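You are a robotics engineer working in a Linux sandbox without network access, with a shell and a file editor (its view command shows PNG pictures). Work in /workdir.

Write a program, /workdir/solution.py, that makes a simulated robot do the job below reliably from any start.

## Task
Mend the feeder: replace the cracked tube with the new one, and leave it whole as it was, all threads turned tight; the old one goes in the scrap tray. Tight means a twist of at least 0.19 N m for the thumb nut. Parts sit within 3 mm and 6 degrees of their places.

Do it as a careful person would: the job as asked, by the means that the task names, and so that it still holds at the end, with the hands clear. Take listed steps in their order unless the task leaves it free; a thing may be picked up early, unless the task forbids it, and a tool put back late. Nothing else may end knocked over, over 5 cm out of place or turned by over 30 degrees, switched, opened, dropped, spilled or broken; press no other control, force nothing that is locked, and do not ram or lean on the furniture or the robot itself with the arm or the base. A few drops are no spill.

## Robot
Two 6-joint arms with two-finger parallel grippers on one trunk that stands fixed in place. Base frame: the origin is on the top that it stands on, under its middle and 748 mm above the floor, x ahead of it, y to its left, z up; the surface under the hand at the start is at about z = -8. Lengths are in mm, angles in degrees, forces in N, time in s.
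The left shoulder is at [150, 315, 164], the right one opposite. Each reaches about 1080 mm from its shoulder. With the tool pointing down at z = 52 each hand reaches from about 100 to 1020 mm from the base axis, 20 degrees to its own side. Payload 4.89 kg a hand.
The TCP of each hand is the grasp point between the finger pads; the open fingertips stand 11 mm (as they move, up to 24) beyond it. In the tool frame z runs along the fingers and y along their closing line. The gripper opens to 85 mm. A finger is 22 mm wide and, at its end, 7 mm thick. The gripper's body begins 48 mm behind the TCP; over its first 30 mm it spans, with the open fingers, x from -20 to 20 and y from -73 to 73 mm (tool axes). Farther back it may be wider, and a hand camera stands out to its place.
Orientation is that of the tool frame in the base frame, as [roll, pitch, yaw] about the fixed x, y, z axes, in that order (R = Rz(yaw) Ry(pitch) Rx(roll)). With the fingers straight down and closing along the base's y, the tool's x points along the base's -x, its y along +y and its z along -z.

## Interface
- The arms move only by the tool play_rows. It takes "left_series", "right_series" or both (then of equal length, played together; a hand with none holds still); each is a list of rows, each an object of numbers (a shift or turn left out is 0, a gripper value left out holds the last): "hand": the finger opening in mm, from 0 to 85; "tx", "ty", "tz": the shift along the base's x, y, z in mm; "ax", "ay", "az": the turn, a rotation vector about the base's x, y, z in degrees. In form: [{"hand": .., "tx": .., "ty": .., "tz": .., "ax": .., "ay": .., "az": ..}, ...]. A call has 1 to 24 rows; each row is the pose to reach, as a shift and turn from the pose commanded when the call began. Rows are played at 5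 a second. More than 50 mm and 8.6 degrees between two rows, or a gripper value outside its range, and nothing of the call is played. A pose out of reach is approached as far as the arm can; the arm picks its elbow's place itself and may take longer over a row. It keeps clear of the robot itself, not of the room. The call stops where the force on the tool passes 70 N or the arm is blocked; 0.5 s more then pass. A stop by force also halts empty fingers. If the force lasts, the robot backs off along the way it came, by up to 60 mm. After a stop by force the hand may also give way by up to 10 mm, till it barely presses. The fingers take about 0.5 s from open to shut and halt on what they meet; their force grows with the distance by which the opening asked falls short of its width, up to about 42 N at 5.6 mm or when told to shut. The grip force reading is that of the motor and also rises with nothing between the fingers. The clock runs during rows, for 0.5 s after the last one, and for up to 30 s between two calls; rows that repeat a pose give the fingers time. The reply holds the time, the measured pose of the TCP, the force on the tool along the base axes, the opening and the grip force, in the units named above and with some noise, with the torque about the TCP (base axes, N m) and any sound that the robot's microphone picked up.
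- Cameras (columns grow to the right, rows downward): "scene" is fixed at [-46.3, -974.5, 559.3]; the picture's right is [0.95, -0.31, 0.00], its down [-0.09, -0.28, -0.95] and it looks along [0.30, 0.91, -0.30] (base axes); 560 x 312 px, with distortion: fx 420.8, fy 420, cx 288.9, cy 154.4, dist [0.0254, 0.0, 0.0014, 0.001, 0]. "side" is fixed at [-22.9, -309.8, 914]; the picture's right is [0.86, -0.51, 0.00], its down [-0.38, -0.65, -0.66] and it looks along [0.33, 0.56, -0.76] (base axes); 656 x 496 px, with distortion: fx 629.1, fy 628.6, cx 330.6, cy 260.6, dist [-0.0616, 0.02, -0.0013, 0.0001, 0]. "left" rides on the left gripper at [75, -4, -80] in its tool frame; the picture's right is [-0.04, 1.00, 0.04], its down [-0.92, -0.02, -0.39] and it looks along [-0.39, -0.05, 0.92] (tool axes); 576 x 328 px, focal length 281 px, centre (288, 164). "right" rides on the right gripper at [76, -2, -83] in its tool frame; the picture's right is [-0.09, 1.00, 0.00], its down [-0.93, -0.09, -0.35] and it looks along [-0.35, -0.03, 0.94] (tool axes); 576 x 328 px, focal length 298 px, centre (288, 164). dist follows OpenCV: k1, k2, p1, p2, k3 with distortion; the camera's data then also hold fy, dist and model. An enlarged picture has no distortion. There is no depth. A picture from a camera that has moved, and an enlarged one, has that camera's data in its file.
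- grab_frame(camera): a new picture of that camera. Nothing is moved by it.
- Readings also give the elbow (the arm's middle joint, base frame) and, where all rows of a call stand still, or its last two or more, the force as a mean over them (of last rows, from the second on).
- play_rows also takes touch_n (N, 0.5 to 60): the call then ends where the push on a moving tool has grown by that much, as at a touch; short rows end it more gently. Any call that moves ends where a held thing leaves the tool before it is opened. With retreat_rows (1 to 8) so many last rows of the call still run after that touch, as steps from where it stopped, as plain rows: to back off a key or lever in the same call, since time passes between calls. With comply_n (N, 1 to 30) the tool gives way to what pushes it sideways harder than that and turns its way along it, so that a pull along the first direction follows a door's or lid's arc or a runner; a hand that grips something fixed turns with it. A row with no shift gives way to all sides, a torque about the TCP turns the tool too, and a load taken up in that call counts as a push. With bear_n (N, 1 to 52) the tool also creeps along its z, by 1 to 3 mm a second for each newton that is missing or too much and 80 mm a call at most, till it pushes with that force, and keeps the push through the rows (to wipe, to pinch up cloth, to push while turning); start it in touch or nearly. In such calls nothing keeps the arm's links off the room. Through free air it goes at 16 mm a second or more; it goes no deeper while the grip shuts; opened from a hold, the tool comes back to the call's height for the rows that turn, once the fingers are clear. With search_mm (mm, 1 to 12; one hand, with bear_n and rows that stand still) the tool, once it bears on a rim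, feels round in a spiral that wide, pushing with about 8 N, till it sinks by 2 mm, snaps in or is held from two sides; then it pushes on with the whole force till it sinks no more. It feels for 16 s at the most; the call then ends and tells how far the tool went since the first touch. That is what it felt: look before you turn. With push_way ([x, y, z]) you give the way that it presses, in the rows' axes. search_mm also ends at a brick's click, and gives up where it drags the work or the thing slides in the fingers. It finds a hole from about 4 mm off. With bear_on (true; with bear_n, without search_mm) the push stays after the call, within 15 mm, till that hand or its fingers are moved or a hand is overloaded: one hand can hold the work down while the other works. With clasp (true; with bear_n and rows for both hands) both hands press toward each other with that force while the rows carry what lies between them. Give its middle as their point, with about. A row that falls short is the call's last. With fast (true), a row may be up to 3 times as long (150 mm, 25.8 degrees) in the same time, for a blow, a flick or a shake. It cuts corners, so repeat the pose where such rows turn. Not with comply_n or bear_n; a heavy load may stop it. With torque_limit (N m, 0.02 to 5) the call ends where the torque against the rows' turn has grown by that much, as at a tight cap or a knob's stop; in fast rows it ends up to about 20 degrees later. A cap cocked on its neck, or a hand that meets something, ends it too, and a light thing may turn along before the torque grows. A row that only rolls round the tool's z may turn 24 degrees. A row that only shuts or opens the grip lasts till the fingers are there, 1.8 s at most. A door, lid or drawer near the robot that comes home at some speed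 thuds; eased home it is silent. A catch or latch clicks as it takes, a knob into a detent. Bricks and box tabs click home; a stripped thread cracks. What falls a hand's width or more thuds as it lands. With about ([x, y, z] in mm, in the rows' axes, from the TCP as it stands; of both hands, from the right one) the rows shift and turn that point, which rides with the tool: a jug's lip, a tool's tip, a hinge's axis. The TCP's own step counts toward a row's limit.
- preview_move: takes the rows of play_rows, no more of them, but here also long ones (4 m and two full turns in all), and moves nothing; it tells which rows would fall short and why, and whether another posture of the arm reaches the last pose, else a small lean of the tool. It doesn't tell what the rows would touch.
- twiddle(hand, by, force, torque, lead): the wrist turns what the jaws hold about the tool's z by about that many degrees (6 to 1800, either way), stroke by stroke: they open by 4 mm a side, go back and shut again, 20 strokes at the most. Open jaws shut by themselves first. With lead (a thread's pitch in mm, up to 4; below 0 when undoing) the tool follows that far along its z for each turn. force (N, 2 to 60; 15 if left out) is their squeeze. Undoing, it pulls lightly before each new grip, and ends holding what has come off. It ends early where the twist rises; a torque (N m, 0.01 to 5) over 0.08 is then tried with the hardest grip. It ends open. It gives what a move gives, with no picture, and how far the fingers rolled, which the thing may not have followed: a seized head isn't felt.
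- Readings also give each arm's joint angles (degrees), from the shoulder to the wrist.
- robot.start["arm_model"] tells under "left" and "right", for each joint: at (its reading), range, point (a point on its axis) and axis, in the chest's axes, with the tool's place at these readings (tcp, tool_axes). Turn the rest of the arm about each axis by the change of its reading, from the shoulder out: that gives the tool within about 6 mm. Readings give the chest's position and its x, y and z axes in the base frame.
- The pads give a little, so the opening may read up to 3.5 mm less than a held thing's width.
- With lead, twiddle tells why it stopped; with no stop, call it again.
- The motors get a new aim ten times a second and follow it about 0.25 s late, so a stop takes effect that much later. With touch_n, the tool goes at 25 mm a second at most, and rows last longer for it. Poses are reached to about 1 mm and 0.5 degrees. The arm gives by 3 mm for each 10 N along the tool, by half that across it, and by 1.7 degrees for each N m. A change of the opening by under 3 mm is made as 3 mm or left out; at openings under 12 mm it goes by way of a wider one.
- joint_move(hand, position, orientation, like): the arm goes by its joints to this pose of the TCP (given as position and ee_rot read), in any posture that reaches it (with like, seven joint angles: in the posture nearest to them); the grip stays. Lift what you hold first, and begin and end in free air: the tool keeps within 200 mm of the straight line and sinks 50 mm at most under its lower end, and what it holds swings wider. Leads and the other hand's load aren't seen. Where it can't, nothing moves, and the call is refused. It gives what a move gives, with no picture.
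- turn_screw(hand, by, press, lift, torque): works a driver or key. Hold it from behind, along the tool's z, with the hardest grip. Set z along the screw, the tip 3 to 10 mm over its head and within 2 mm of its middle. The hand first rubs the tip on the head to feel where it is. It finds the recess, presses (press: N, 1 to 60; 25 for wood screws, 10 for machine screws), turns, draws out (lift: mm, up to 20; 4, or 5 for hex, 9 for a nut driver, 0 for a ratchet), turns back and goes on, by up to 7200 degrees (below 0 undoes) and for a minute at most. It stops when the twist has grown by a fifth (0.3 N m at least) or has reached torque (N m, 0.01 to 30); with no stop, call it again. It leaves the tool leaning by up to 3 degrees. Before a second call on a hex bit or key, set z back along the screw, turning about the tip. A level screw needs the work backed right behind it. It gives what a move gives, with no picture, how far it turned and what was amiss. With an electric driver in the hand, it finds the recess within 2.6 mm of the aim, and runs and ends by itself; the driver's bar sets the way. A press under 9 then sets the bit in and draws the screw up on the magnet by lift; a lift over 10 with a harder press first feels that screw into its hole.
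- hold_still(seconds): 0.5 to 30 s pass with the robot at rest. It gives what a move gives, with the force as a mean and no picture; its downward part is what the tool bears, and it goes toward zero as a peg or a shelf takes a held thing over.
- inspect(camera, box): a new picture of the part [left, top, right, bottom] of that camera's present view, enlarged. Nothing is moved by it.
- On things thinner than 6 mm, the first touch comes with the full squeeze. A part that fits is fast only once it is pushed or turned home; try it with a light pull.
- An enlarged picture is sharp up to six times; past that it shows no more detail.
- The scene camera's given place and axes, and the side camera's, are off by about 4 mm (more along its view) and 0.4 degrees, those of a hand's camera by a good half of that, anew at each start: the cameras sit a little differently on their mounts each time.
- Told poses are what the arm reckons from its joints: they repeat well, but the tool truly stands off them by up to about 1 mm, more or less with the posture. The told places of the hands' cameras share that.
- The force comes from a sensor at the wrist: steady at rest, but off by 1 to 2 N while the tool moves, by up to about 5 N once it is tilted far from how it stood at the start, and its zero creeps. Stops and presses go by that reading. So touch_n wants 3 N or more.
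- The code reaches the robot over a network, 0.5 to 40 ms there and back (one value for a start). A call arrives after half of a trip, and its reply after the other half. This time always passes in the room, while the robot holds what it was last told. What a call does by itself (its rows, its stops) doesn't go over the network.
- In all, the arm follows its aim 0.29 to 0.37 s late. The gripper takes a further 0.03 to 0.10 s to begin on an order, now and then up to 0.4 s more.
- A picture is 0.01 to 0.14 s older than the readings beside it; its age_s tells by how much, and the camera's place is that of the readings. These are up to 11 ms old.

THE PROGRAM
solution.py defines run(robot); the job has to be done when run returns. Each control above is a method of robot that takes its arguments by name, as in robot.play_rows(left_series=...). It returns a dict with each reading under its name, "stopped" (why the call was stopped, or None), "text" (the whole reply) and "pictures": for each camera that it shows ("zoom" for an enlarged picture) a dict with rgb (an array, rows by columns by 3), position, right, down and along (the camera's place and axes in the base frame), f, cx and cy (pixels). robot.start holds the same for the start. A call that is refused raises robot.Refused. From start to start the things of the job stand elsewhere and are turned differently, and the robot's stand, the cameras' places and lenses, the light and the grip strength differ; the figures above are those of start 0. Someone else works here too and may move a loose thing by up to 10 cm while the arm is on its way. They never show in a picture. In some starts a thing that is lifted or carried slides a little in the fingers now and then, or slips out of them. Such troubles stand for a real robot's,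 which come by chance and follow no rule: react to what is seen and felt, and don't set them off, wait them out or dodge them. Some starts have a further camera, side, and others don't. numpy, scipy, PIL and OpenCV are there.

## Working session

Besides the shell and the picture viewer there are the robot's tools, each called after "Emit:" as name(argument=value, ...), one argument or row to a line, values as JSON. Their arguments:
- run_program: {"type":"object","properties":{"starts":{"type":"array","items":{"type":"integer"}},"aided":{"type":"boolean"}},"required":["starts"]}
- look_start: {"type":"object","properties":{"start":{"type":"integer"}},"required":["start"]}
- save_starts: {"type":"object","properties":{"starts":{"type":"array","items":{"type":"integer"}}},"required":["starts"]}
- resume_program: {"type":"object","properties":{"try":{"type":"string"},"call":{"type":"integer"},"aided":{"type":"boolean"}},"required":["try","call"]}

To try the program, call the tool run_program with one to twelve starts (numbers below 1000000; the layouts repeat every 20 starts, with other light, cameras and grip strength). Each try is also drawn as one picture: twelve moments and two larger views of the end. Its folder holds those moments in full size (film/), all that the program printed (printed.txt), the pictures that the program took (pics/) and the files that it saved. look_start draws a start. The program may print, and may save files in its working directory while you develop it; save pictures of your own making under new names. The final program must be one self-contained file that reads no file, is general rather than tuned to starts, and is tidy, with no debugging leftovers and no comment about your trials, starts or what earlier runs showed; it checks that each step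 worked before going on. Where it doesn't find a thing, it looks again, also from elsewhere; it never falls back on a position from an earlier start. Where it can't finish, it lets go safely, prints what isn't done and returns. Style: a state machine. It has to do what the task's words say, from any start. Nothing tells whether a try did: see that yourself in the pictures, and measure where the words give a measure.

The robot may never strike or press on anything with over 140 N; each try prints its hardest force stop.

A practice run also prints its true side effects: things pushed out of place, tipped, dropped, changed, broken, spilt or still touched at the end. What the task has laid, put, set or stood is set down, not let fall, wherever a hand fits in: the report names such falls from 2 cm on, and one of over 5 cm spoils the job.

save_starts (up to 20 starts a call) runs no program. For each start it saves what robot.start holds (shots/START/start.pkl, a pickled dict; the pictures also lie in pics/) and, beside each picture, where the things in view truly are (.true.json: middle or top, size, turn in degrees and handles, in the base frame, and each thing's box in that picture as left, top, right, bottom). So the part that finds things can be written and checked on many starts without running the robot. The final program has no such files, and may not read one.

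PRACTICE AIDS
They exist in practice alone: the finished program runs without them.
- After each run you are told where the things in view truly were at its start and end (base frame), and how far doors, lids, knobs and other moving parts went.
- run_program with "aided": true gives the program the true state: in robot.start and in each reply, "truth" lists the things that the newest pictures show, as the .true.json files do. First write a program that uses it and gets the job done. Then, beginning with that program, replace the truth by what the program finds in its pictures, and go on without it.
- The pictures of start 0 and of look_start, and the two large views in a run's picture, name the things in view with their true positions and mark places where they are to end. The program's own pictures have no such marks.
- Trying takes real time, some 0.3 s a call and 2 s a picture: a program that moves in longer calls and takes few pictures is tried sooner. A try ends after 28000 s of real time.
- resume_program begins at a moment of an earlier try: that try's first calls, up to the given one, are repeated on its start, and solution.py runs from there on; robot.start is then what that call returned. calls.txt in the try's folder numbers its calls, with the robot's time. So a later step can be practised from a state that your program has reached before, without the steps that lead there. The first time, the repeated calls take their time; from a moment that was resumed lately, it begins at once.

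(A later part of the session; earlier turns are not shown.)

```bash
cd /workdir/dev && cat src/c_vision.py src/g_scout.py
```

```text
# -------------------------------------------------------------------- vision

BALL = unit(grid(*[(-2, -1, 1, 2)] * 3))


class View:
    """A picture of a hand camera, with how the hand and the robot's links stood for it."""

    def __init__(self, picture, tcp, axes, gap, mount, links=()):
        self.picture, self.tcp, self.tool, self.gap, self.links = picture, tcp, axes, gap, links
        self.rgb = np.asarray(picture["rgb"], np.float32) / 255
        self.focal = picture["f"]
        self.centre = np.array([picture["cx"], picture["cy"]]) - 0.5
        self.blurs = {}
        self.remount(mount)

    def remount(self, mount):
        """Correct the camera's told place by a shift and a turn in the tool frame."""
        told = np.array([self.picture[key] for key in ("right", "down", "along")], float)
        self.eye = np.asarray(self.picture["position"], float) + self.tool @ mount[:3]
        self.axes = turn(self.tool @ mount[3:]) @ told.T

    def project(self, points):
        p = (points - self.eye) @ self.axes
        return self.centre + self.focal * p[..., :2] / np.maximum(p[..., 2:], 1.0)

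    def pixel_size(self, point):
        return max((point - self.eye) @ self.axes[:, 2], 50.0) / self.focal

    @cached_property
    def free(self):
        """1 where the picture shows the room, 0 where it shows the robot itself."""
        mask = np.ones(self.rgb.shape[:2], np.float32)
        tip, half = fingertip(self.gap), self.gap / 2
        boxes = (((-11.5, 11.5), (half, half + 10), (tip - 40, tip + 0.5)),
                 ((-14, 14), (half, half + 22), (tip - 60, tip - 24)),
                 ((-21, 21), (half, half + 42), (-75, tip - 44)),
                 ((-21, 21), (0, half), (-75, -44)))
        solids = [self.tcp + grid(*box) * [1, side, 1] @ self.tool.T for box, side in product(boxes, (-1, 1))]
        solids += [ball[:3] + ball[3] * BALL for ball in self.links
                   if (ball[:3] - self.eye) @ self.axes[:, 2] > ball[3] + 30]
        for solid in solids:
            cv2.fillConvexPoly(mask, cv2.convexHull(np.round(self.project(solid)).astype(np.int32)), 0)
        return cv2.erode(mask, np.ones((5, 5), np.uint8), borderValue=0)

    @cached_property
    def tensor(self):
        """The colour gradient's structure tensor, in units of the picture's grain."""
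        image = cv2.GaussianBlur(np.sqrt(self.rgb + 0.02), (0, 0), 0.8)
        gx, gy = cv2.Sobel(image, -1, 1, 0) / 8, cv2.Sobel(image, -1, 0, 1) / 8
        xx, yy, xy = (gx * gx).sum(2), (gy * gy).sum(2), (gx * gy).sum(2)
        grain = max(4 * np.median(xx + yy), 0.004 ** 2)
        return np.dstack([xx - yy, 2 * xy, xx + yy]) / np.float32(grain)

    @cached_property
    def edge_ways(self):
        """Each pixel's doubled edge direction, of length near 1 on a distinct edge."""
        return self.tensor[..., :2] / (self.tensor[..., 2:] + 1) * self.free[..., None]

    @cached_property
    def tints(self):
        """How much each pixel looks like green plastic, the dark tray or pale paper."""
        smooth = cv2.GaussianBlur(self.rgb, (0, 0), 1.2) + 0.02
        red, green, blue = np.moveaxis(smooth, 2, 0)
        grey = np.clip((smooth.min(2) / smooth.max(2) - 0.5) / 0.15, 0, 1)
        light = smooth.max(2) / np.median(smooth.max(2))
        return {"green": np.clip((green / np.maximum(red, blue) - 1.05) / 0.12, 0, 1) * self.free,
                "dark": grey * np.clip((0.8 - light) / 0.2, 0, 1) * self.free,
                "pale": grey * np.clip((light - 0.7) / 0.2, 0, 1) * self.free}

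    def blurred_ways(self, pixels):
        blur = round(float(np.clip(pixels, 1, 4)) * 2) / 2
        if blur not in self.blurs:
            self.blurs[blur] = cv2.GaussianBlur(self.edge_ways, (0, 0), blur)
        return self.blurs[blur]

    def facing(self, thing, others=()):
        """The part of a thing's outline that nothing hides: points in its frame, pixels, normals."""
        local, tangents = thing.outline(self.eye, 3 * self.pixel_size(thing.middle))
        points = thing.place(local)
        pixels = self.project(points)
        along = self.project(thing.place(local + 0.1 * tangents)) - pixels
        shown = ~np.any([body.hides(points, self.eye) for body in (thing, *others)], 0)
        return local[shown], pixels[shown], unit(along[shown, ::-1] * [1, -1])

    def edges_of(self, thing, others=()):
        local, pixels, normals = self.facing(thing, others)
        shown = sample(self.free, pixels) > 0.9
        return local[shown], pixels[shown], normals[shown]

    def agreement(self, thing, others=()):
        """For each visible point of a thing's outline, how clearly an edge runs there."""
        _, pixels, normals = self.edges_of(thing, others)
        near = pixels[:, None] + normals[:, None] * span(1, 1)[:, None]
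        return (sample(self.edge_ways, near) * doubled(normals)[:, None]).sum(2).max(1)

    def nearest_edges(self, pixels, normals, reach):
        """For outline pixels, the likeliest edge along each normal and its weight."""
        steps = span(reach + 0.5, 0.5)
        tensor = sample(self.tensor, pixels[:, None] + normals[:, None] * steps[:, None])
        across = (tensor[..., :2] * doubled(normals)[:, None]).sum(2)
        strength = np.sqrt(np.maximum(2.5 * across - 1.5 * tensor[..., 2], 0))
        before, here, after = strength[:, :-2], strength[:, 1:-1], strength[:, 2:]
        merit = ((here >= before) & (here > after)) * here / (here + 2)
        best = (merit * np.exp(-0.7 * (steps[1:-1] / reach) ** 2)).argmax(1)
        pick = np.arange(len(pixels)), best
        bend = np.minimum(before[pick] + after[pick] - 2 * here[pick], -1e-6)
        offset = steps[1:-1][best] + np.clip(0.25 * (before[pick] - after[pick]) / bend, -0.25, 0.25)
        return pixels + normals * offset[:, None], merit[pick]


def doubled(normals):
    x, y = normals[..., 0], normals[..., 1]
    return np.stack([x * x - y * y, 2 * x * y], -1)


def sample(image, pixels):
    """The image's values at an array of pixels, and 0 outside of it."""
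    flat = pixels.reshape(-1, 2).astype(np.float32)
    padded = np.zeros((len(flat) // 1024 + 1, 1024, 2), np.float32)
    padded.reshape(-1, 2)[:len(flat)] = flat
    values = cv2.remap(image, padded, None, cv2.INTER_LINEAR).reshape(-1, *image.shape[2:])
    return values[:len(flat)].reshape(pixels.shape[:-1] + image.shape[2:])


def support(views, thing, others=()):
    """How well the views bear out a thing's outline, from 0 to 1."""
    agreement = np.concatenate([view.agreement(thing, others) for view in views])
    return float(agreement.sum() / max(len(agreement), 30))


def sweep(views, thing, shifts, slack):
    """How well a thing matches the views at each of many shifts, give or take slack mm."""
    total, shown = np.zeros((2, len(shifts)))
    for view in views:
        local, _, normals = view.facing(thing)
        stride = len(local) // 80 + 1
        pixels = view.project(thing.place(local[::stride]) + shifts[:, None])
        found = sample(view.blurred_ways(slack / view.pixel_size(thing.middle)), pixels)
        total += np.einsum("mnk,nk->m", found, doubled(normals[::stride])) / pixels.shape[1]
        shown += sample(view.free, pixels).mean(1)
        if thing.shape.tint:
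            middle = pixels.mean(1, keepdims=True)
            within, around = (sample(view.tints[thing.shape.tint], middle + size * (pixels - middle)).mean(1)
                              for size in (0.85, 1.25))
            total += 0.5 * (within - around)
    return total / np.sqrt(shown + 0.1)


def fit(views, model, start, spread, others=(), reaches=(4, 2.5, 1.5), prior=None):
    """Fit model(x), a list of things, to the views' edges; x is expected near the prior."""
    x, spread = np.array(start, float), np.array(spread, float)
    prior = x.copy() if prior is None else np.array(prior, float)
    for reach in reaches:
        things, matches = model(x), []
        for view, (index, thing) in product(views, enumerate(things)):
            local, pixels, normals = view.edges_of(thing, [*others, *things[:index], *things[index + 1:]])
            matches.append((view, index, local, normals, *view.nearest_edges(pixels, normals, reach)))
        merit = np.concatenate([match[-1] for match in matches])

        def misses(values):
            placed = model(values)
            return np.concatenate([((view.project(placed[index].place(local)) - found) * normals).sum(1)
                                   for view, index, local, normals, found, _ in matches])

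        miss = misses(x)
        slopes = np.stack([(misses(x + nudge) - miss) * 100 for nudge in np.diag(spread / 100)], 1)
        step = np.zeros(len(x))
        for _ in range(5):
            weight = merit / (1 + ((miss + slopes @ step) / (0.35 * reach)) ** 2) ** 2
            step = -np.linalg.solve(slopes.T * weight @ slopes + np.eye(len(x)),
                                    slopes.T @ (weight * miss) + (x - prior) / spread)
        x = x + step * spread
    return x


def refine(views, thing, shifts, turns=(), growth=0.0, others=(), reaches=(4, 2.5, 1.5)):
    """A thing fitted to the views, free by about these shifts, turns and growth."""
    freedoms = [np.r_[shift, 0, 0, 0, 0] for shift in shifts] + [np.r_[0, 0, 0, spin, 0] for spin in turns]
    freedoms = np.array(freedoms + [[0, 0, 0, 0, 0, 0, growth]])

    def model(amounts):
        x = amounts @ freedoms
        return [replace(thing.moved(x[:3], x[3:6]), scale=thing.scale + x[6])]

    return model(fit(views, model, np.zeros(len(freedoms)), np.ones(len(freedoms)), others, reaches))[0]


def level_shifts(half, step):
    return grid(span(half, step), span(half, step), [0])


def best_match(views, guesses, shifts, slack):
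    """The score and the placing of the guess that, shifted, matches the views best."""
    scores = np.array([sweep(views, guess, shifts, slack) for guess in guesses])
    which, where = np.unravel_index(scores.argmax(), scores.shape)
    return scores.max(), guesses[which].moved(shifts[where])


def sight(view, thing, others=(), reach=12.0):
    """Where a view shows a thing, near where it is thought to be, with the support for that."""
    step = max(1.5, 2 * view.pixel_size(thing.middle))
    guesses = [thing.moved(rotation=spin * thing.axes[:, 2]) for spin in span(thing.shape.period / 2, 3)]
    _, thing = best_match([view], guesses, level_shifts(reach, step), step / 2)
    if thing.lean % 180 > 1:
        thing = refine([view], thing, np.diag([4, 4, 2]), np.diag([4, 4, 10]), 0, others, (12, 8, 6, 4, 2.5, 1.5))
    else:
        thing = refine([view], thing, 3 * LEVEL, [3 * UP] * bool(thing.shape.period), 0, others)
    return support([view], thing, others), thing


def sight_on_rod(view, feeder, name):
    """The same for a part that is at its seat on the feeder, or caught a little above it."""
    part = feeder.seat_of(name)
    guesses = [part.moved(rotation=spin * UP) for spin in span(part.shape.period / 2, 3)]
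    _, part = best_match([view], guesses, grid(span(2, 1), span(2, 1), range(10)), 1)
    part = refine([view], part, 2 * AXES, 2 * (AXES if part.shape.period else LEVEL), others=[feeder])
    return support([view], part, [feeder]), part


def search(views, guesses, area, step, allowed):
    """The likeliest placings in an area (x0, x1, y0, y1) of guesses that are over the origin."""
    tile, matches, found = 120.0, [], []
    for centre in grid(*(np.arange(low, high, tile) + tile / 2 for low, high in (area[:2], area[2:])), [0]):
        shifts = level_shifts(tile / 2, step)
        shifts = shifts[allowed(centre + shifts)]
        if len(shifts):
            matches.append(best_match(views, [guess.moved(centre) for guess in guesses], shifts, step / 2))
    for _, thing in sorted(matches, key=lambda match: -match[0]):
        if all(level_distance(thing.middle, other.middle) > 25 for other in found):
            found.append(thing)
    return found


def register(views, cameras, feeder, reaches):
    """Fit the feeder along with the cameras' mounts; cameras tells whose each view is."""
    count = max(cameras) + 1

    def model(x):
        for view, camera in zip(views, cameras):
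            view.remount(x[4:].reshape(count, 6)[camera])
        return [replace(feeder, at=x[:3], scale=x[3])]

    x = fit(views, model, [*feeder.at, feeder.scale] + [0] * 6 * count,
            [10, 10, 6, 0.1] + [2, 2, 3, 0.3, 0.3, 0.3] * count, reaches=reaches)
    return model(x)[0], x[4:].reshape(count, 6)


def in_fingers(view, part):
    """How a held part sits: as it was, unless it has clearly slid or swung between the pads."""
    across = view.tool[:, 1]
    kept = refine([view], part, [across, unit(np.cross(across, part.middle - view.eye))], reaches=(6, 4, 2.5, 1.5))
    _, slid = best_match([view], [kept.moved(rotation=angle * across) for angle in span(21, 3)],
                         grid(span(3, 1), span(15, 1)) @ [np.cross(across, UP), UP], 1)
    slid = refine([view], slid, 2 * AXES, [3 * across], reaches=(6, 4, 2.5, 1.5))
    moved = np.linalg.norm(slid.hull() - kept.hull(), axis=1).max() > 2
    return slid if moved and support([view], slid) > support([view], kept) + 0.15 else kept


# ------------------------------------------------------------ finding things

TABLE_AREA = (-80, 520, -480, 600)
SURE = 0.62  # the support from which a thing counts as seen


class Scout:
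    """Looks over the table with both hands' cameras and keeps the room's things up to date."""

    def __init__(self, room):
        self.room, self.arms, self.things = room, room.arms, room.things

    def view(self, arm, points=None):
        links = np.concatenate([MAST] + [each.balls(each.pose) for each in self.arms])
        links = links[np.linalg.norm(links[:, :3] - arm.tcp, axis=1) > 160]
        return View(arm.picture(points), arm.tcp, arm.axes, arm.gap, arm.mount, links)

    def travel(self, arm, goal, gap=None, held=None):
        for pose in self.room.route(arm, arm.unwound(goal[None])[0], max(gap or 0, arm.gap), held):
            arm.move(pose, 30 if held else 40, gap)

    def overview(self, area):
        return [self.view(arm, grid(area[:2], area[2:], [self.room.table])) for arm in self.arms]

    def man_lookouts(self):
        for arm in self.arms:
            if not arm.stands_at(arm.lookout):
                arm.move(arm.lookout)

    def viewpoints(self):
        """Bring the cameras to one viewpoint after another, beginning at their lookouts."""
        yield
        for shift, arm in product(((60, 120, 0, 0, -15), (60, -150, 0, 0, -15), (0, 0, 0, 0, 15)), self.arms):
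            arm.move(arm.lookout + np.multiply(shift, [1, arm.inward, 1, 1, 1]))
            yield
            arm.move(arm.lookout)

    def seek(self, name, attempt):
        """Make an attempt at finding a thing from each viewpoint in turn."""
        found = next(filter(None, (attempt() for _ in self.viewpoints())), None)
        self.man_lookouts()
        if not found:
            raise Trouble(f"the {name} is nowhere to be seen")
        self.things[name] = found

    def closely(self, thing):
        """The support for a thing in enlarged pictures, and where they show it."""
        others = self.room.others(thing.name)
        arms = sorted(self.arms, key=lambda arm: not arm.calibrated)
        sightings = []
        for arm in arms:
            sightings.append(sight(self.view(arm, thing.hull(20)), thing, others))
            if sightings[-1][0] > 0.75:
                break
        return max(sightings, key=lambda sighting: sighting[0])

    def candidates(self, views, guesses, area, step):
        name = guesses[0].name
        return search(views, guesses, area, step, lambda spots: self.room.bareness(spots, [name]) > 8)[:4]

    def find_feeder(self, parts, scales):
        views = self.overview(TABLE_AREA)
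        guesses = [standing("feeder", self.room.table * UP, 0, scale, parts) for scale in scales]
        for guess in self.candidates(views, guesses, TABLE_AREA, 8):
            feeder, mounts = register(views, (0, 1), guess, (7, 5, 4, 2.5, 1.5))
            if support(views, feeder) > SURE:
                for arm, mount in zip(self.arms, mounts):
                    arm.mount = arm.mount if arm.calibrated else mount
                return feeder

    def find_fixture(self, name, views, yaws, scales, area):
        """Find the leaflet or the tray, whose yaw and size are not known."""
        guesses = [standing(name, self.room.table * UP, yaw, scale) for yaw, scale in product(yaws, scales)]
        others = self.room.others(name)
        fits = [refine(views, guess, 12 * LEVEL, [6 * UP], 0.06, others, (7, 5, 4, 2.5, 1.5))
                for guess in self.candidates(views, guesses, area, 9)]
        return surest((support(views, thing, others), thing) for thing in fits)

    def find_leaflet(self):
        return self.find_fixture("leaflet", [self.view(arm) for arm in self.arms],
                                 span(35, 5), (0.96, 1.02, 1.08), (260, 620, -360, 360))

    def find_tray(self):
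        return self.find_fixture("tray", self.overview(TABLE_AREA), span(40, 10), (1.0, 1.12), TABLE_AREA)

    def find_part(self, name, leans, areas):
        guesses = resting(name, self.room.table, self.things["feeder"].scale, leans)
        for area in areas:
            found = surest(map(self.closely, self.candidates(self.overview(area), guesses, area, 4)))
            if found:
                return found

    def discover(self):
        """Find all the things of the job as they stand at the beginning."""
        self.seek("feeder", lambda: self.find_feeder(FOUND_ORDER, (1.0, 1.1)))
        self.room.table = self.things["feeder"].at[2]
        self.seek("leaflet", self.find_leaflet)
        self.seek("tray", self.find_tray)
        self.seek("new tube", lambda: self.find_part("new tube", (0,), [TABLE_AREA]))
        self.room.depth = max(400, *(thing.at[0] + 110 for thing in self.room.others("leaflet")))

    def find_again(self, lost):
        name, (x, y, _) = lost.name, lost.middle
        if name == "feeder":
            self.seek(name, lambda: self.find_feeder(lost.parts, [lost.scale]))
            self.things[name] = lost.moved((self.things[name].at - lost.at) * [1, 1, 0])
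        elif name == "tray":
            self.seek(name, self.find_tray)
        else:
            self.seek(name, lambda: self.find_part(name, lost.shape.leans,
                                                   [(x - 120, x + 120, y - 120, y + 120), TABLE_AREA]))

    def missing(self):
        """Check on each loose thing; those that are not where they were are taken off the list."""
        lost = []
        for thing in self.room.others("leaflet"):
            sureness, seen = self.closely(thing)
            if sureness < SURE:
                lost.append(self.things.pop(thing.name))
            elif level_distance(seen.at, thing.at) > 4:
                self.things[thing.name] = seen
        return lost


def surest(sightings):
    """The best supported thing, if that is enough; the search ends at a beyond-doubt one."""
    best, found = SURE, None
    for sureness, thing in sightings:
        if sureness > best:
            best, found = sureness, thing
        if best > 0.8:
            break
    return found
```

```bash
cd /workdir/dev && cat src/f_plan.py hooks.py build.sh ed.py
```

```text
# ------------------------------------------------------------------ planning

MARGINS = (12.0, 4.0, 0.0)  # the room that a plan should leave, and what will do failing that
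STAND_OFF = 70.0
YAWS = np.arange(0, 360, 10.0)


def backed_off(poses, rise=STAND_OFF):
    """Poses drawn back along the fingers until they have risen by so much."""
    along = tool_axes(poses)[..., 2]
    poses = poses.copy()
    poses[..., :3] -= along * rise / np.maximum(-along[..., 2:], 0.7)
    return poses


def poses_holding(points, place, yaws, tilts):
    """Tool poses that bring points of the tool frame to a place."""
    poses = np.zeros((len(yaws), 5))
    poses[:, 3], poses[:, 4] = yaws, tilts
    poses[:, :3] = place - (tool_axes(poses) @ np.asarray(points, float)[..., None])[..., 0]
    return poses


def standing_poses(part, grips, place, spin=0.0):
    """For grips on a part, the poses that stand it upright at a place, turned by spin."""
    axes = tool_axes(grips)
    feet = np.einsum("ni,nij->nj", part.at - grips[:, :3], axes)
    axis = part.axes[:, 2] @ axes
    return poses_holding(feet, place, grips[:, 3] + spin, np.degrees(np.arctan2(-axis[:, 0], -axis[:, 2])))


def grip_width(part):
    return part.shape.width * part.scale


def opening(part):
    return min(grip_width(part) + 22, 85)


def grip_poses(part, table):
    """Tool poses that grip a part across its axis, with the fingertips off the table."""
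    if part.lean > 1:
        side, slant = grid((1, -1), (45, 0, -45)).T
        yaws, tilts = bearing(part.axes[:, 2]) + 90 - 90 * side, slant - side * part.lean
    else:
        yaws = part.yaw + grid((0, 180), span(50, 10)).sum(1) if part.shape.bars else YAWS
        slant = tilts = np.full(len(yaws), part.shape.tilt)
    tip = fingertip(grip_width(part))
    corners = np.outer(np.sign(slant), [11, 0, 0]) + tip * UP
    poses = poses_holding(corners, part.point(part.shape.grip), yaws, tilts)
    depth = tip * np.cos(np.radians(tilts)) + 11 * np.abs(np.sin(np.radians(tilts)))
    poses[:, 2] = np.maximum(poses[:, 2], table + depth + 2)
    return poses[np.abs(tilts) < 75]


@dataclass
class Transfer:
    """How a part is to be moved: by which grip, where to and at what yaw of the tool."""
    grip: np.ndarray
    place: np.ndarray
    yaw: float


class Room:
    """What is known to stand on the table, and the room that it leaves to the arms."""

    def __init__(self, arms):
        self.arms = arms
        self.things = {}
        self.table = 0.0
        self.depth = 400.0  # beyond this x, other things may stand beside the leaflet

    def others(self, *names):
        return [thing for name, thing in self.things.items() if name not in names]

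    def gaps(self, balls, skip=()):
        """The gap between each ball and the nearest thing, the table or the wall."""
        centres, radii = balls[..., :3], balls[..., 3]
        behind, beside, _ = np.moveaxis(self.things["leaflet"].local(centres), -1, 0)
        gaps = [thing.distance(centres) for thing in self.others(*skip)]
        gaps.append(np.where(radii > 15, centres[..., 2] - self.table + 4, np.inf))
        gaps.append(np.max([self.depth - centres[..., 0], 240 - np.abs(beside), centres[..., 2] - 200], 0))
        return np.min(gaps + [180 - behind], 0) - radii

    def clearance(self, arm, poses, gap, held=None, skip=()):
        """The free room round an arm at each pose; at a thing in skip, the fingers need less."""
        (near, middle, far), _, _, slack = arm.posture(poses)
        balls = np.concatenate([gripper_balls(gap)] + ([held.balls()] if held else []))
        closeness = np.where(np.linalg.norm(balls[:, ::2], axis=1) < 80, 2.5, 1.0) if skip else 1.0
        hand, links = carried(balls, poses), np.concatenate([near[:, 3:], middle, far], 1)
        other = next(other for other in self.arms if other is not arm)
        fixed = np.concatenate([MAST, other.balls(other.park)])[None]
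        return np.min([(self.gaps(hand, skip) * closeness).min(1), self.gaps(links, skip).min(1) - 8,
                       3 * slack + 8, ball_gap(np.concatenate([links, hand], 1), fixed) - 12,
                       ball_gap(np.concatenate([far[:, 4:], hand], 1), near) - 12], 0)

    def room_to_handle(self, arm, part, poses, margin):
        """The least room on the ways to and from grips on a part, which is lifted over the rod."""
        top = self.things["feeder"].point(SHAPES["dish"].height)[2] + 60
        lift = np.maximum(top - poses[:, 2:3], STAND_OFF) * [0, 0, 1, 0, 0]
        room = np.full(len(poses), 25.0)
        for stage in (poses, backed_off(poses), poses + lift, backed_off(poses, STAND_OFF / 2), poses + lift / 2):
            left = room >= margin
            if left.any():
                room[left] = np.minimum(room[left], self.clearance(arm, stage[left], opening(part), skip=[part.name]))
        return np.where(room >= margin, room, -np.inf)

    def transfer(self, arm, part, grips, goals, margin):
        """The best way to bring a part to one of the goals (cost, place, spin), or None."""
        grips = arm.unwound(grips)
        grip_costs = 0.05 * np.abs(grips[:, 3] - arm.pose[3]) - self.room_to_handle(arm, part, grips, margin)
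        grips, grip_costs = grips[np.isfinite(grip_costs)], grip_costs[np.isfinite(grip_costs)]
        options = []
        for cost, place, spin in goals if len(grips) else ():
            ends = arm.unwound(standing_poses(part, grips, place, spin))
            costs = cost + grip_costs + 0.2 * np.abs(ends - grips)[:, 3] - self.room_to_handle(arm, part, ends, margin)
            best = costs.argmin()
            if np.isfinite(costs[best]):
                options.append((costs[best], Transfer(grips[best], place, ends[best, 3])))
            if len(options) == 16:
                break
        return min(options, key=lambda option: option[0], default=(0, None))[1]

    def route(self, arm, goal, gap, held=None):
        """The corners of the quickest free way to a goal, through a net of poses to pass by."""
        ends = np.array([arm.pose, goal])
        top = ends[:, 2].max()
        over = [at_height(end, z) for end, z in product(ends, (top, top + 40, top + 100, 340, 460))]
        scattered = np.random.default_rng(0).uniform((150, -350, 130, -180, 0), (450, 350, 560, 180, 45), (60, 5))
        at_ends = self.clearance(arm, ends, gap, held) - 1
        for needed, growth in ((15, 0.15), (min(4, *at_ends), 0)):

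            def free(poses):
                away = np.linalg.norm(poses[:, None] - ends, axis=2)
                return self.clearance(arm, poses, gap, held) >= np.minimum((at_ends + growth * away).min(1), needed)

            net = np.r_[over, arm.unwound(scattered)]
            net = np.r_[ends, net[free(net)]]
            steps = net[:, None] - net
            times = 0.5 + np.linalg.norm(steps[..., :3], axis=2) / 200 + np.linalg.norm(steps[..., 3:], axis=2) / 60
            checked = set()
            while len(checked) < 250:
                way, before = [1], dijkstra(times, indices=0, return_predecessors=True)[1]
                while way[0] > 0:
                    way.insert(0, before[way[0]])
                if way[0] < 0:
                    break
                leg = next((leg for leg in zip(way, way[1:]) if leg not in checked), None)
                if not leg:
                    return net[way[1:]]
                checked.add(leg)
                if not free(between(*net[list(leg)], 15, 5)).all():
                    times[leg] = np.inf
        raise Trouble(f"no free way was found for the {arm.side} arm")

    def bareness(self, spots, skip=()):
        """How far each spot of the table is from the nearest thing or the robot's feet."""
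        spots = spots * [1, 1, 0] + (self.table + 4) * UP
        return np.min([thing.distance(spots) for thing in self.others(*skip)]
                      + [np.abs(spots - arm.base)[:, :2].max(1) - 105 for arm in self.arms]
                      + [level_distance(spots, MAST[0]) - MAST[0, 3]], 0)

    def free_spots(self, part):
        """Places on the bare table where a part can be put by, with their costs, the best first."""
        feet = [self.things["leaflet"].place(np.array([0, y, 0])) for y in (-200, 200)]
        feet += [arm.base for arm in self.arms] + [thing.at for thing in self.others(part.name)]
        table = cv2.convexHull(np.float32(feet)[:, :2].copy())
        spots = grid(np.arange(110, self.depth, 25), span(400, 25), [self.table])
        spots = spots[[cv2.pointPolygonTest(table, tuple(spot[:2]), True) > 30 for spot in spots]]
        room = self.bareness(spots, [part.name]) - part.shape.radius * part.scale
        costs = 0.2 * level_distance(spots, self.things["feeder"].at) - np.minimum(room, 30)
        return [(costs[index], spots[index]) for index in np.argsort(costs) if room[index] > 12]




# ---- development hooks (not part of the final program)
import pickle as _pk, sys as _sys, traceback as _tb
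np.set_printoptions(precision=1, suppress=True, linewidth=200)
_D = dict(n=0, calls=0, clock=0, truth={}, f=None)
def _log(*a):
    if _D['f'] is None: _D['f'] = open('log.txt', 'w')
    print(*a, file=_D['f'], flush=True)
class _Robot:
    def __init__(s, r): s._r = r; s.start = r.start; s.Refused = r.Refused
    def __getattr__(s, k):
        def call(**kw):
            rep = getattr(s._r, k)(**kw); _D['calls'] += 1; _D['clock'] = rep.get('clock', _D['clock']); _D['rep'] = rep
            if k != 'play_rows':
                _D['truth'] = {t['name']: t for t in rep.get('truth') or [] if 'centre' in t}
            return rep
        return call
_TN = {'feeder': 'feeder dish', 'collar': 'perch collar', 'ring': 'top ring', 'roof': 'feeder roof', 'nut': 'thumb nut', 'tray': 'scrap tray'}
def _tr(name):
    t = _D['truth'].get(_TN.get(name, name))
    return f"TRUE {t['centre']} yaw {t['yaw']} tilt {t['tilt']}" if t else ''
def _b(t): return f"{t.name} mid {t.middle} lean {t.lean:.1f} yaw {t.yaw:.0f}"
def _wrap(owner, name, after=None, before=None):
    g = globals(); f = getattr(owner, name) if owner else g[name]
    def w(*a, **k):
        if before: before(*a, **k)
        try: r = f(*a, **k)
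        except Exception as e:
            _log('  !!', name, repr(e)[:150]); raise
        if after: after(r, *a, **k)
        return r
    w.__name__ = name
    setattr(owner, name, w) if owner else g.__setitem__(name, w)
def _view(v, sc, arm, points=None):
    _D['n'] += 1; v.n = _D['n']; job = _D['job']
    pic = {k: x for k, x in v.picture.items() if k != 'rgb'}
    th = list(sc.things.values()) + ([job.part] if job.held else [])
    _pk.dump(dict(pic=pic, png=cv2.imencode('.png', np.asarray(v.picture['rgb']))[1], tcp=v.tcp, axes=v.tool, gap=v.gap, mount=arm.mount, links=v.links,
                  side=arm.side, truth=_D['truth'], things=[(t.name, t.at, t.axes, t.scale, t.parts) for t in th]), _D['vf']); _D['vf'].flush()
def _rows(r, arm, shifts, gap=None, **o):
    fr = _sys._getframe(2); names = []
    while fr and len(names) < 8:
        names.append(fr.f_code.co_name); fr = fr.f_back
    names = [n for n in names if n not in ('w', 'play', 'move', 'run', '<listcomp>')][:2]
    _log(f"    r#{_D['calls']} t{_D['clock']:.0f} {arm.side[0]} {'<'.join(names)} n{len(shifts)} {arm.pose} g{arm.gap} F{arm.force} M{arm.twist}", (r or '')[:40], _D['rep'].get('heard') or '')
_wrap(Scout, 'view', _view); _wrap(Arm, 'play_shifts', _rows)
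_wrap(None, 'sight', lambda r, v, t, *a, **k: _log(f"  sight v{v.n} {r[0]:.2f} {_b(r[1])} moved {r[1].middle - t.middle}", _tr(t.name)))
_wrap(None, 'register', lambda r, vs, *a: _log("  register", [(v.n, round(support([v], r[0]), 2)) for v in vs], r[0].at, round(r[0].scale, 3), np.round(r[1], 2).tolist(), _tr('feeder')))
_wrap(Scout, 'seek', lambda r, s, n, a: _log("  found", _b(s.things[n]), round(s.things[n].scale, 3), _tr(n)))
_wrap(Job, 'gauge', lambda r, j: _log(f"  gauge v{_D['n']} {_b(j.part)} change(tool) {j.held.middle - _D['h'].middle}", _tr(j.name)), lambda j: _D.__setitem__('h', j.held))
_wrap(Job, 'seated', lambda r, j, p: p.lean > 0.01 and _log(f"  seated {r} {p.name} off {p.middle - j.feeder.seat_of(p.name).middle} lean {p.lean:.1f} rod {j.feeder.at}", _tr(p.name)))
for _s in 'start review choose calibrate aim pick lift put_aside scrap mount leave_mounted unscrew screw tighten recover give_up'.split():
    _wrap(Job, _s, before=lambda j, _s=_s: _log(f"STATE {_s} {j.name} #{_D['calls']} t{_D['clock']:.0f}"))
_wrap(Room, 'transfer', lambda r, room, arm, part, *a: _log("  plan", arm.side, part.name, r and (r.grip, r.place, round(r.yaw))))
def run(robot):
    _D['vf'] = open('views.pkl', 'wb'); _D['job'] = job = Job(_Robot(robot))
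    try: job.run()
    except Exception: _log(_tb.format_exc()); print(_tb.format_exc()[-600:])
    print('end', _D['clock'], _D['calls'], _D['n'])
#!/bin/sh
# build.sh [dev]
cd /workdir && cat dev/src/*.py > solution.py && [ "$1" = dev ] && cat dev/hooks.py >> solution.py; python3 -m py_compile solution.py && wc -l solution.py
def sub(f,*pairs):
    p='/workdir/dev/'+f; s=open(p).read()
    for a,b in zip(pairs[::2],pairs[1::2]):
        if isinstance(a,tuple):
            assert s.count(a[0])==1,(s.count(a[0]),a[0]); i=s.index(a[0]); j=s.index(a[1],i+len(a[0])); s=s[:i]+b+s[j:]
        else:
            assert s.count(a)==1,(s.count(a),a); s=s.replace(a,b)
    open(p,'w').write(s)
```

```bash
cd /workdir/dev && ls ../runs | tail -30; cat tw.py; cat lg; python3 tw.py ../runs/011* 2>&1 | cut -c1-260 | head -40
```

```text
009_start22
009_start24
009_start25
009_start26
009_start27
009_start30
009_start31
009_start33
009_start35
009_start37
009_start38
010_start12
010_start6
010_start9
011_start40
011_start41
011_start42
011_start43
011_start44
011_start45
011_start46
011_start47
011_start48
011_start49
012_start40
012_start42
012_start44
012_start45
012_start47
012_start48
import re,sys
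for run in sys.argv[1:]:
    st=None; out=''; prev=''
    for l in open(f'/workdir/runs/{run}/log.txt'):
        if l.startswith('STATE'):
            if st=='tighten': print(run[-3:],out)
            st=l.split()[1]; out=l.split()[3]+' '+prev+' |'
        m=re.search(r' (\w+)<\S+ n\d+ \[(.*?)\] g(\S+) F\[(.*?)\] M(\S+)',l)
        if m:
            p=[float(x) for x in m[2].split()]; F=[round(float(x)) for x in m[4].split()]
            prev=f" {p[3]:.0f}:{m[5].replace('0.','.')}" if m[1]=='roll' else f" {m[1][0]}{F}{m[5].replace('0.','.')}".replace(', ',',')
            out+=prev
#!/bin/bash
# lg RUN FROM_CALL TO_CALL : log excerpt
awk -v a=$2 -v b=$3 '{if(match($0,/#[0-9]+/)) n=substr($0,RSTART+1,RLENGTH-1)+0; if(n>=a&&n<=b) print}' /workdir/runs/$1/log.txt | sed 's/  */ /g; s/\[ /[/g; s/ \]/]/g; s/ lean 0.0//; s/ tilt 0//; s/\.0\([],]\)/\1/g; s/stopped in row/STOP/; s/array//g; s/ (\(right\|left\) hand)//' | cut -c1-${4:-150}
t40 #343  126:-.05 | n[-6,6,34]-.05 n[-3,1,30]-.04 n[0,1,32]-.03 124:.07 121:.09 118:.09 115:.07 112:.07 n[-2,2,41]-.01 109:-.02 106:.09 103:.09 100:.07 97:.09 94:.1
t42 #382  -146:-.08 | n[-5,6,29].06 n[-3,2,32].07 -149:.11 -152:.12 -155:.15 -158:.16 -161:.14 -164:.15 -167:.16 n[-1,3,42].12 -170:.15 -173:.13 -176:.09 -178:.35
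t43 #360  -54:-.06 | n[-7,-3,29]-.05 n[-4,-2,31]-.04 n[0,0,30]-.06 -56:.1 -59:.1 -62:.13 -65:.14 -68:.15 -71:.16 -74:.17 -76:.21 -77:.2 -79:.22 -80:.24 -82:.21 n[2,2,39].03 -84:.23 -86:.08 -89:.1 -92:.12 -95:.13
t43 #402  183:-.16 | n[-6,-3,30]-.07 n[-3,-3,32]-.08 182:.45
t44 #352  65:-.04 | n[-5,5,29]-.01 n[-3,4,32]-.02 n[-1,-1,31]-.01 63:.15 60:.15 57:.12 54:.13 51:.1 n[-2,3,40]-.03 48:.1 44:-.01 42:.18 40:.14 38:.14 34:.12 31:.14
t45 #354  46:-.09 | n[-6,-5,29]-.06 n[-2,-3,30].03 43:.09 40:.03 37:.12 34:.14 31:.17 30:.23 28:.24 27:.13 n[-4,0,40].16 24:.27 22:.32 21:.34
t46 #496  -20:-.1 | n[-6,5,31]-.02 n[-2,-2,29].0 -22:.17 -23:.19 -25:.2 -26:.21 -28:.24 -29:.25 -31:.27 -32:.29 -34:.33
t47 #357  4:-.18 | n[-7,-4,31]-.09 n[-3,-2,32]-.05 2:.1 -1:.12 -4:.12 -7:.12 -10:.12 -13:.1 n[-3,-4,42]-.04 -16:.15 -19:.15 -22:.17 -23:.17 -25:.21 -26:.2 -28:.19 -29:.23 -31:.25 -32:.24 -34:.24 -35:.24
t48 #338  77:-.01 | n[-5,4,30]-.01 n[-4,1,32]-.01 n[-1,3,32].0 75:.09 72:.09 69:-.02 66:.1 63:.11 60:.14 57:.12 54:.14 51:.13 48:.13 n[-3,2,40].07 45:.12 42:.12 39:.12 36:.15 33:.15 30:.13
t48 #515  17:-.05 | n[-6,5,31]-.03 n[-4,2,32]-.02 n[0,0,32]-.02 14:.09 12:.11 8:.07 5:.12 2:.12 -0:.22 -2:.2 -3:.23 -5:.24 -6:.26 -8:.29 -9:.28 -11:.3 -12:.31 -14:.28
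t49 #388  -94:-.1 | s[0,-1,0]-.01 205:-.02 r[0,-1,0]-.02 s[0,0,0]-.02 n[-6,-6,31].04 n[-2,-3,33]-.01 202:.11 200:.13 196:.12 194:.19 192:.2 190:.22 189:.23 188:.22 186:.26 185:.22 n[-4,0,41].22 182:.35
```

```bash
cd /workdir && for d in runs/012*; do echo $d; ls $d; cut -c1-400 $d/printed.txt | head -30; done; tail -40 solution.py
```

```text
runs/012_start40
calls.txt
film
film.png
log.txt
pics
printed.txt
solution.py
views.pkl
F52 <-110,-110,z179.5> p0: 32 29 23 18 16<-110,-110,z179.4> p10: 6 3 2 5 3<-110,-110,z180.0> undo 4 10 29 33 29 23 20 15 10 7 6 5 4 3 3 3<-101,-44,z178.9> w-6 w-16 w-17
end 88.0 74 15
runs/012_start42
calls.txt
film
film.png
log.txt
pics
printed.txt
solution.py
views.pkl
F32 <-65,-65,z185.4> p0: 23 20 22 27 39<-66,-66,z185.4> p10: 48 38 26 17 6<-68,-68,z185.6> undo 17 17 15 11 10 7 4 2 4 2 2 3 2 3 2 3<-66,-5,z185.2> w-9 w-17 w-17
end 88.0 74 15
runs/012_start44
calls.txt
film
film.png
log.txt
pics
printed.txt
solution.py
views.pkl
F30 <-97,-98,z200.6> p0: 45 43 40 32 32<-98,-98,z200.6> p10: 31 26 21 21 21<-98,-98,z200.3> undo 8 15 14 12 8 8 3 2 3 1 3 1 -0 2 1 -0<-96,-37,z200.3> w-13 w-17 w-20
end 86.5 75 15
runs/012_start45
calls.txt
film
film.png
log.txt
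pics
printed.txt
solution.py
views.pkl
F71 <-17,-18,z195.6> p0: 38 42 42 45 42<-26,-27,z195.6> p10: 56 53 24 25 13<-29,-29,z195.8> undo 30 28 26 20 15 15 11 6 8 6 6 6 2 2 3 5<-29,34,z195.9> w-10 w-20 w-24
end 75.4 68 15
runs/012_start47
calls.txt
film
film.png
log.txt
pics
printed.txt
solution.py
views.pkl
F37 <-90,-90,z184.0> p0: 39 36 31 30 30<-90,-90,z184.0> p10: 23 23 24 9 2<-91,-91,z184.3> undo 12 6 15 12 10 9 7 6 2 1 1 2 2 1 2 2<-85,-28,z183.9> w-10 w-17 w-17
end 80.0 70 14
runs/012_start48
calls.txt
film
film.png
log.txt
pics
printed.txt
solution.py
views.pkl
F31 <-124,-124,z193.8> p0: 30 33 39 45 49<-124,-125,z193.8> p10: 49 43 35 13 9<-126,-126,z194.3> undo 10 11 15 18 15 13 13 9 7 4 4 4 4 3 4 2<-121,-69,z193.7> w-8 w-19 w-20
end 84.6 71 15
    pic = {k: x for k, x in v.picture.items() if k != 'rgb'}
    th = list(sc.things.values()) + ([job.part] if job.held else [])
    _pk.dump(dict(pic=pic, png=cv2.imencode('.png', np.asarray(v.picture['rgb']))[1], tcp=v.tcp, axes=v.tool, gap=v.gap, mount=arm.mount, links=v.links,
                  side=arm.side, truth=_D['truth'], things=[(t.name, t.at, t.axes, t.scale, t.parts) for t in th]), _D['vf']); _D['vf'].flush()
def _rows(r, arm, shifts, gap=None, **o):
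    fr = _sys._getframe(2); names = []
    while fr and len(names) < 8:
        names.append(fr.f_code.co_name); fr = fr.f_back
    names = [n for n in names if n not in ('w', 'play', 'move', 'run', '<listcomp>')][:2]
    _log(f"    r#{_D['calls']} t{_D['clock']:.0f} {arm.side[0]} {'<'.join(names)} n{len(shifts)} {arm.pose} g{arm.gap} F{arm.force} M{arm.twist}", (r or '')[:40], _D['rep'].get('heard') or '')
_wrap(Scout, 'view', _view); _wrap(Arm, 'play_shifts', _rows)
_wrap(None, 'sight', lambda r, v, t, *a, **k: _log(f"  sight v{v.n} {r[0]:.2f} {_b(r[1])} moved {r[1].middle - t.middle}", _tr(t.name)))
_wrap(None, 'register', lambda r, vs, *a: _log("  register", [(v.n, round(support([v], r[0]), 2)) for v in vs], r[0].at, round(r[0].scale, 3), np.round(r[1], 2).tolist(), _tr('feeder')))
_wrap(Scout, 'seek', lambda r, s, n, a: _log("  found", _b(s.things[n]), round(s.things[n].scale, 3), _tr(n)))
_wrap(Job, 'gauge', lambda r, j: _log(f"  gauge v{_D['n']} {_b(j.part)} change(tool) {j.held.middle - _D['h'].middle}", _tr(j.name)), lambda j: _D.__setitem__('h', j.held))
_wrap(Job, 'seated', lambda r, j, p: p.lean > 0.01 and _log(f"  seated {r} {p.name} off {p.middle - j.feeder.seat_of(p.name).middle} lean {p.lean:.1f} rod {j.feeder.at}", _tr(p.name)))
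for _s in 'start review choose calibrate aim pick lift put_aside scrap mount leave_mounted unscrew screw tighten recover give_up'.split():
    _wrap(Job, _s, before=lambda j, _s=_s: _log(f"STATE {_s} {j.name} #{_D['calls']} t{_D['clock']:.0f}"))
_wrap(Room, 'transfer', lambda r, room, arm, part, *a: _log("  plan", arm.side, part.name, r and (r.grip, r.place, round(r.yaw))))
def run(robot):
    _D['vf'] = open('views.pkl', 'wb'); _D['job'] = job = Job(_Robot(robot))
    try: job.run()
    except Exception: _log(_tb.format_exc()); print(_tb.format_exc()[-600:])
    print('end', _D['clock'], _D['calls'], _D['n'])
def _exp(j):
    a=j.arm
    def tr():
        j.robot.grab_frame(camera=a.side); t=_D['truth']; return f"<{t['feeder dish']['yaw']:.0f},{t['thumb nut']['yaw']:.0f},z{a.tcp[2]:.1f}>"
    o=f"F{_D['rep'][a.side+'_finger_force']:.0f} "+tr()
    for press in (0,10):
        a.bear(press); o+=f" p{press}:"
        for i in range(5): j.turn_nut(-2,4); o+=f" {100*a.twist:.0f}"
        o+=tr()
    o+=" undo"
    for i in range(16): j.turn_nut(4,5); o+=f" {-100*a.twist:.0f}"
    o+=tr(); a.bear(0)
    for i in range(3): a.nudge(3*UP); o+=f" w{a.load[2]:.0f}"
    a.nudge(-9*UP)
    print(o); j.release()
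Job.unscrew=_exp
```

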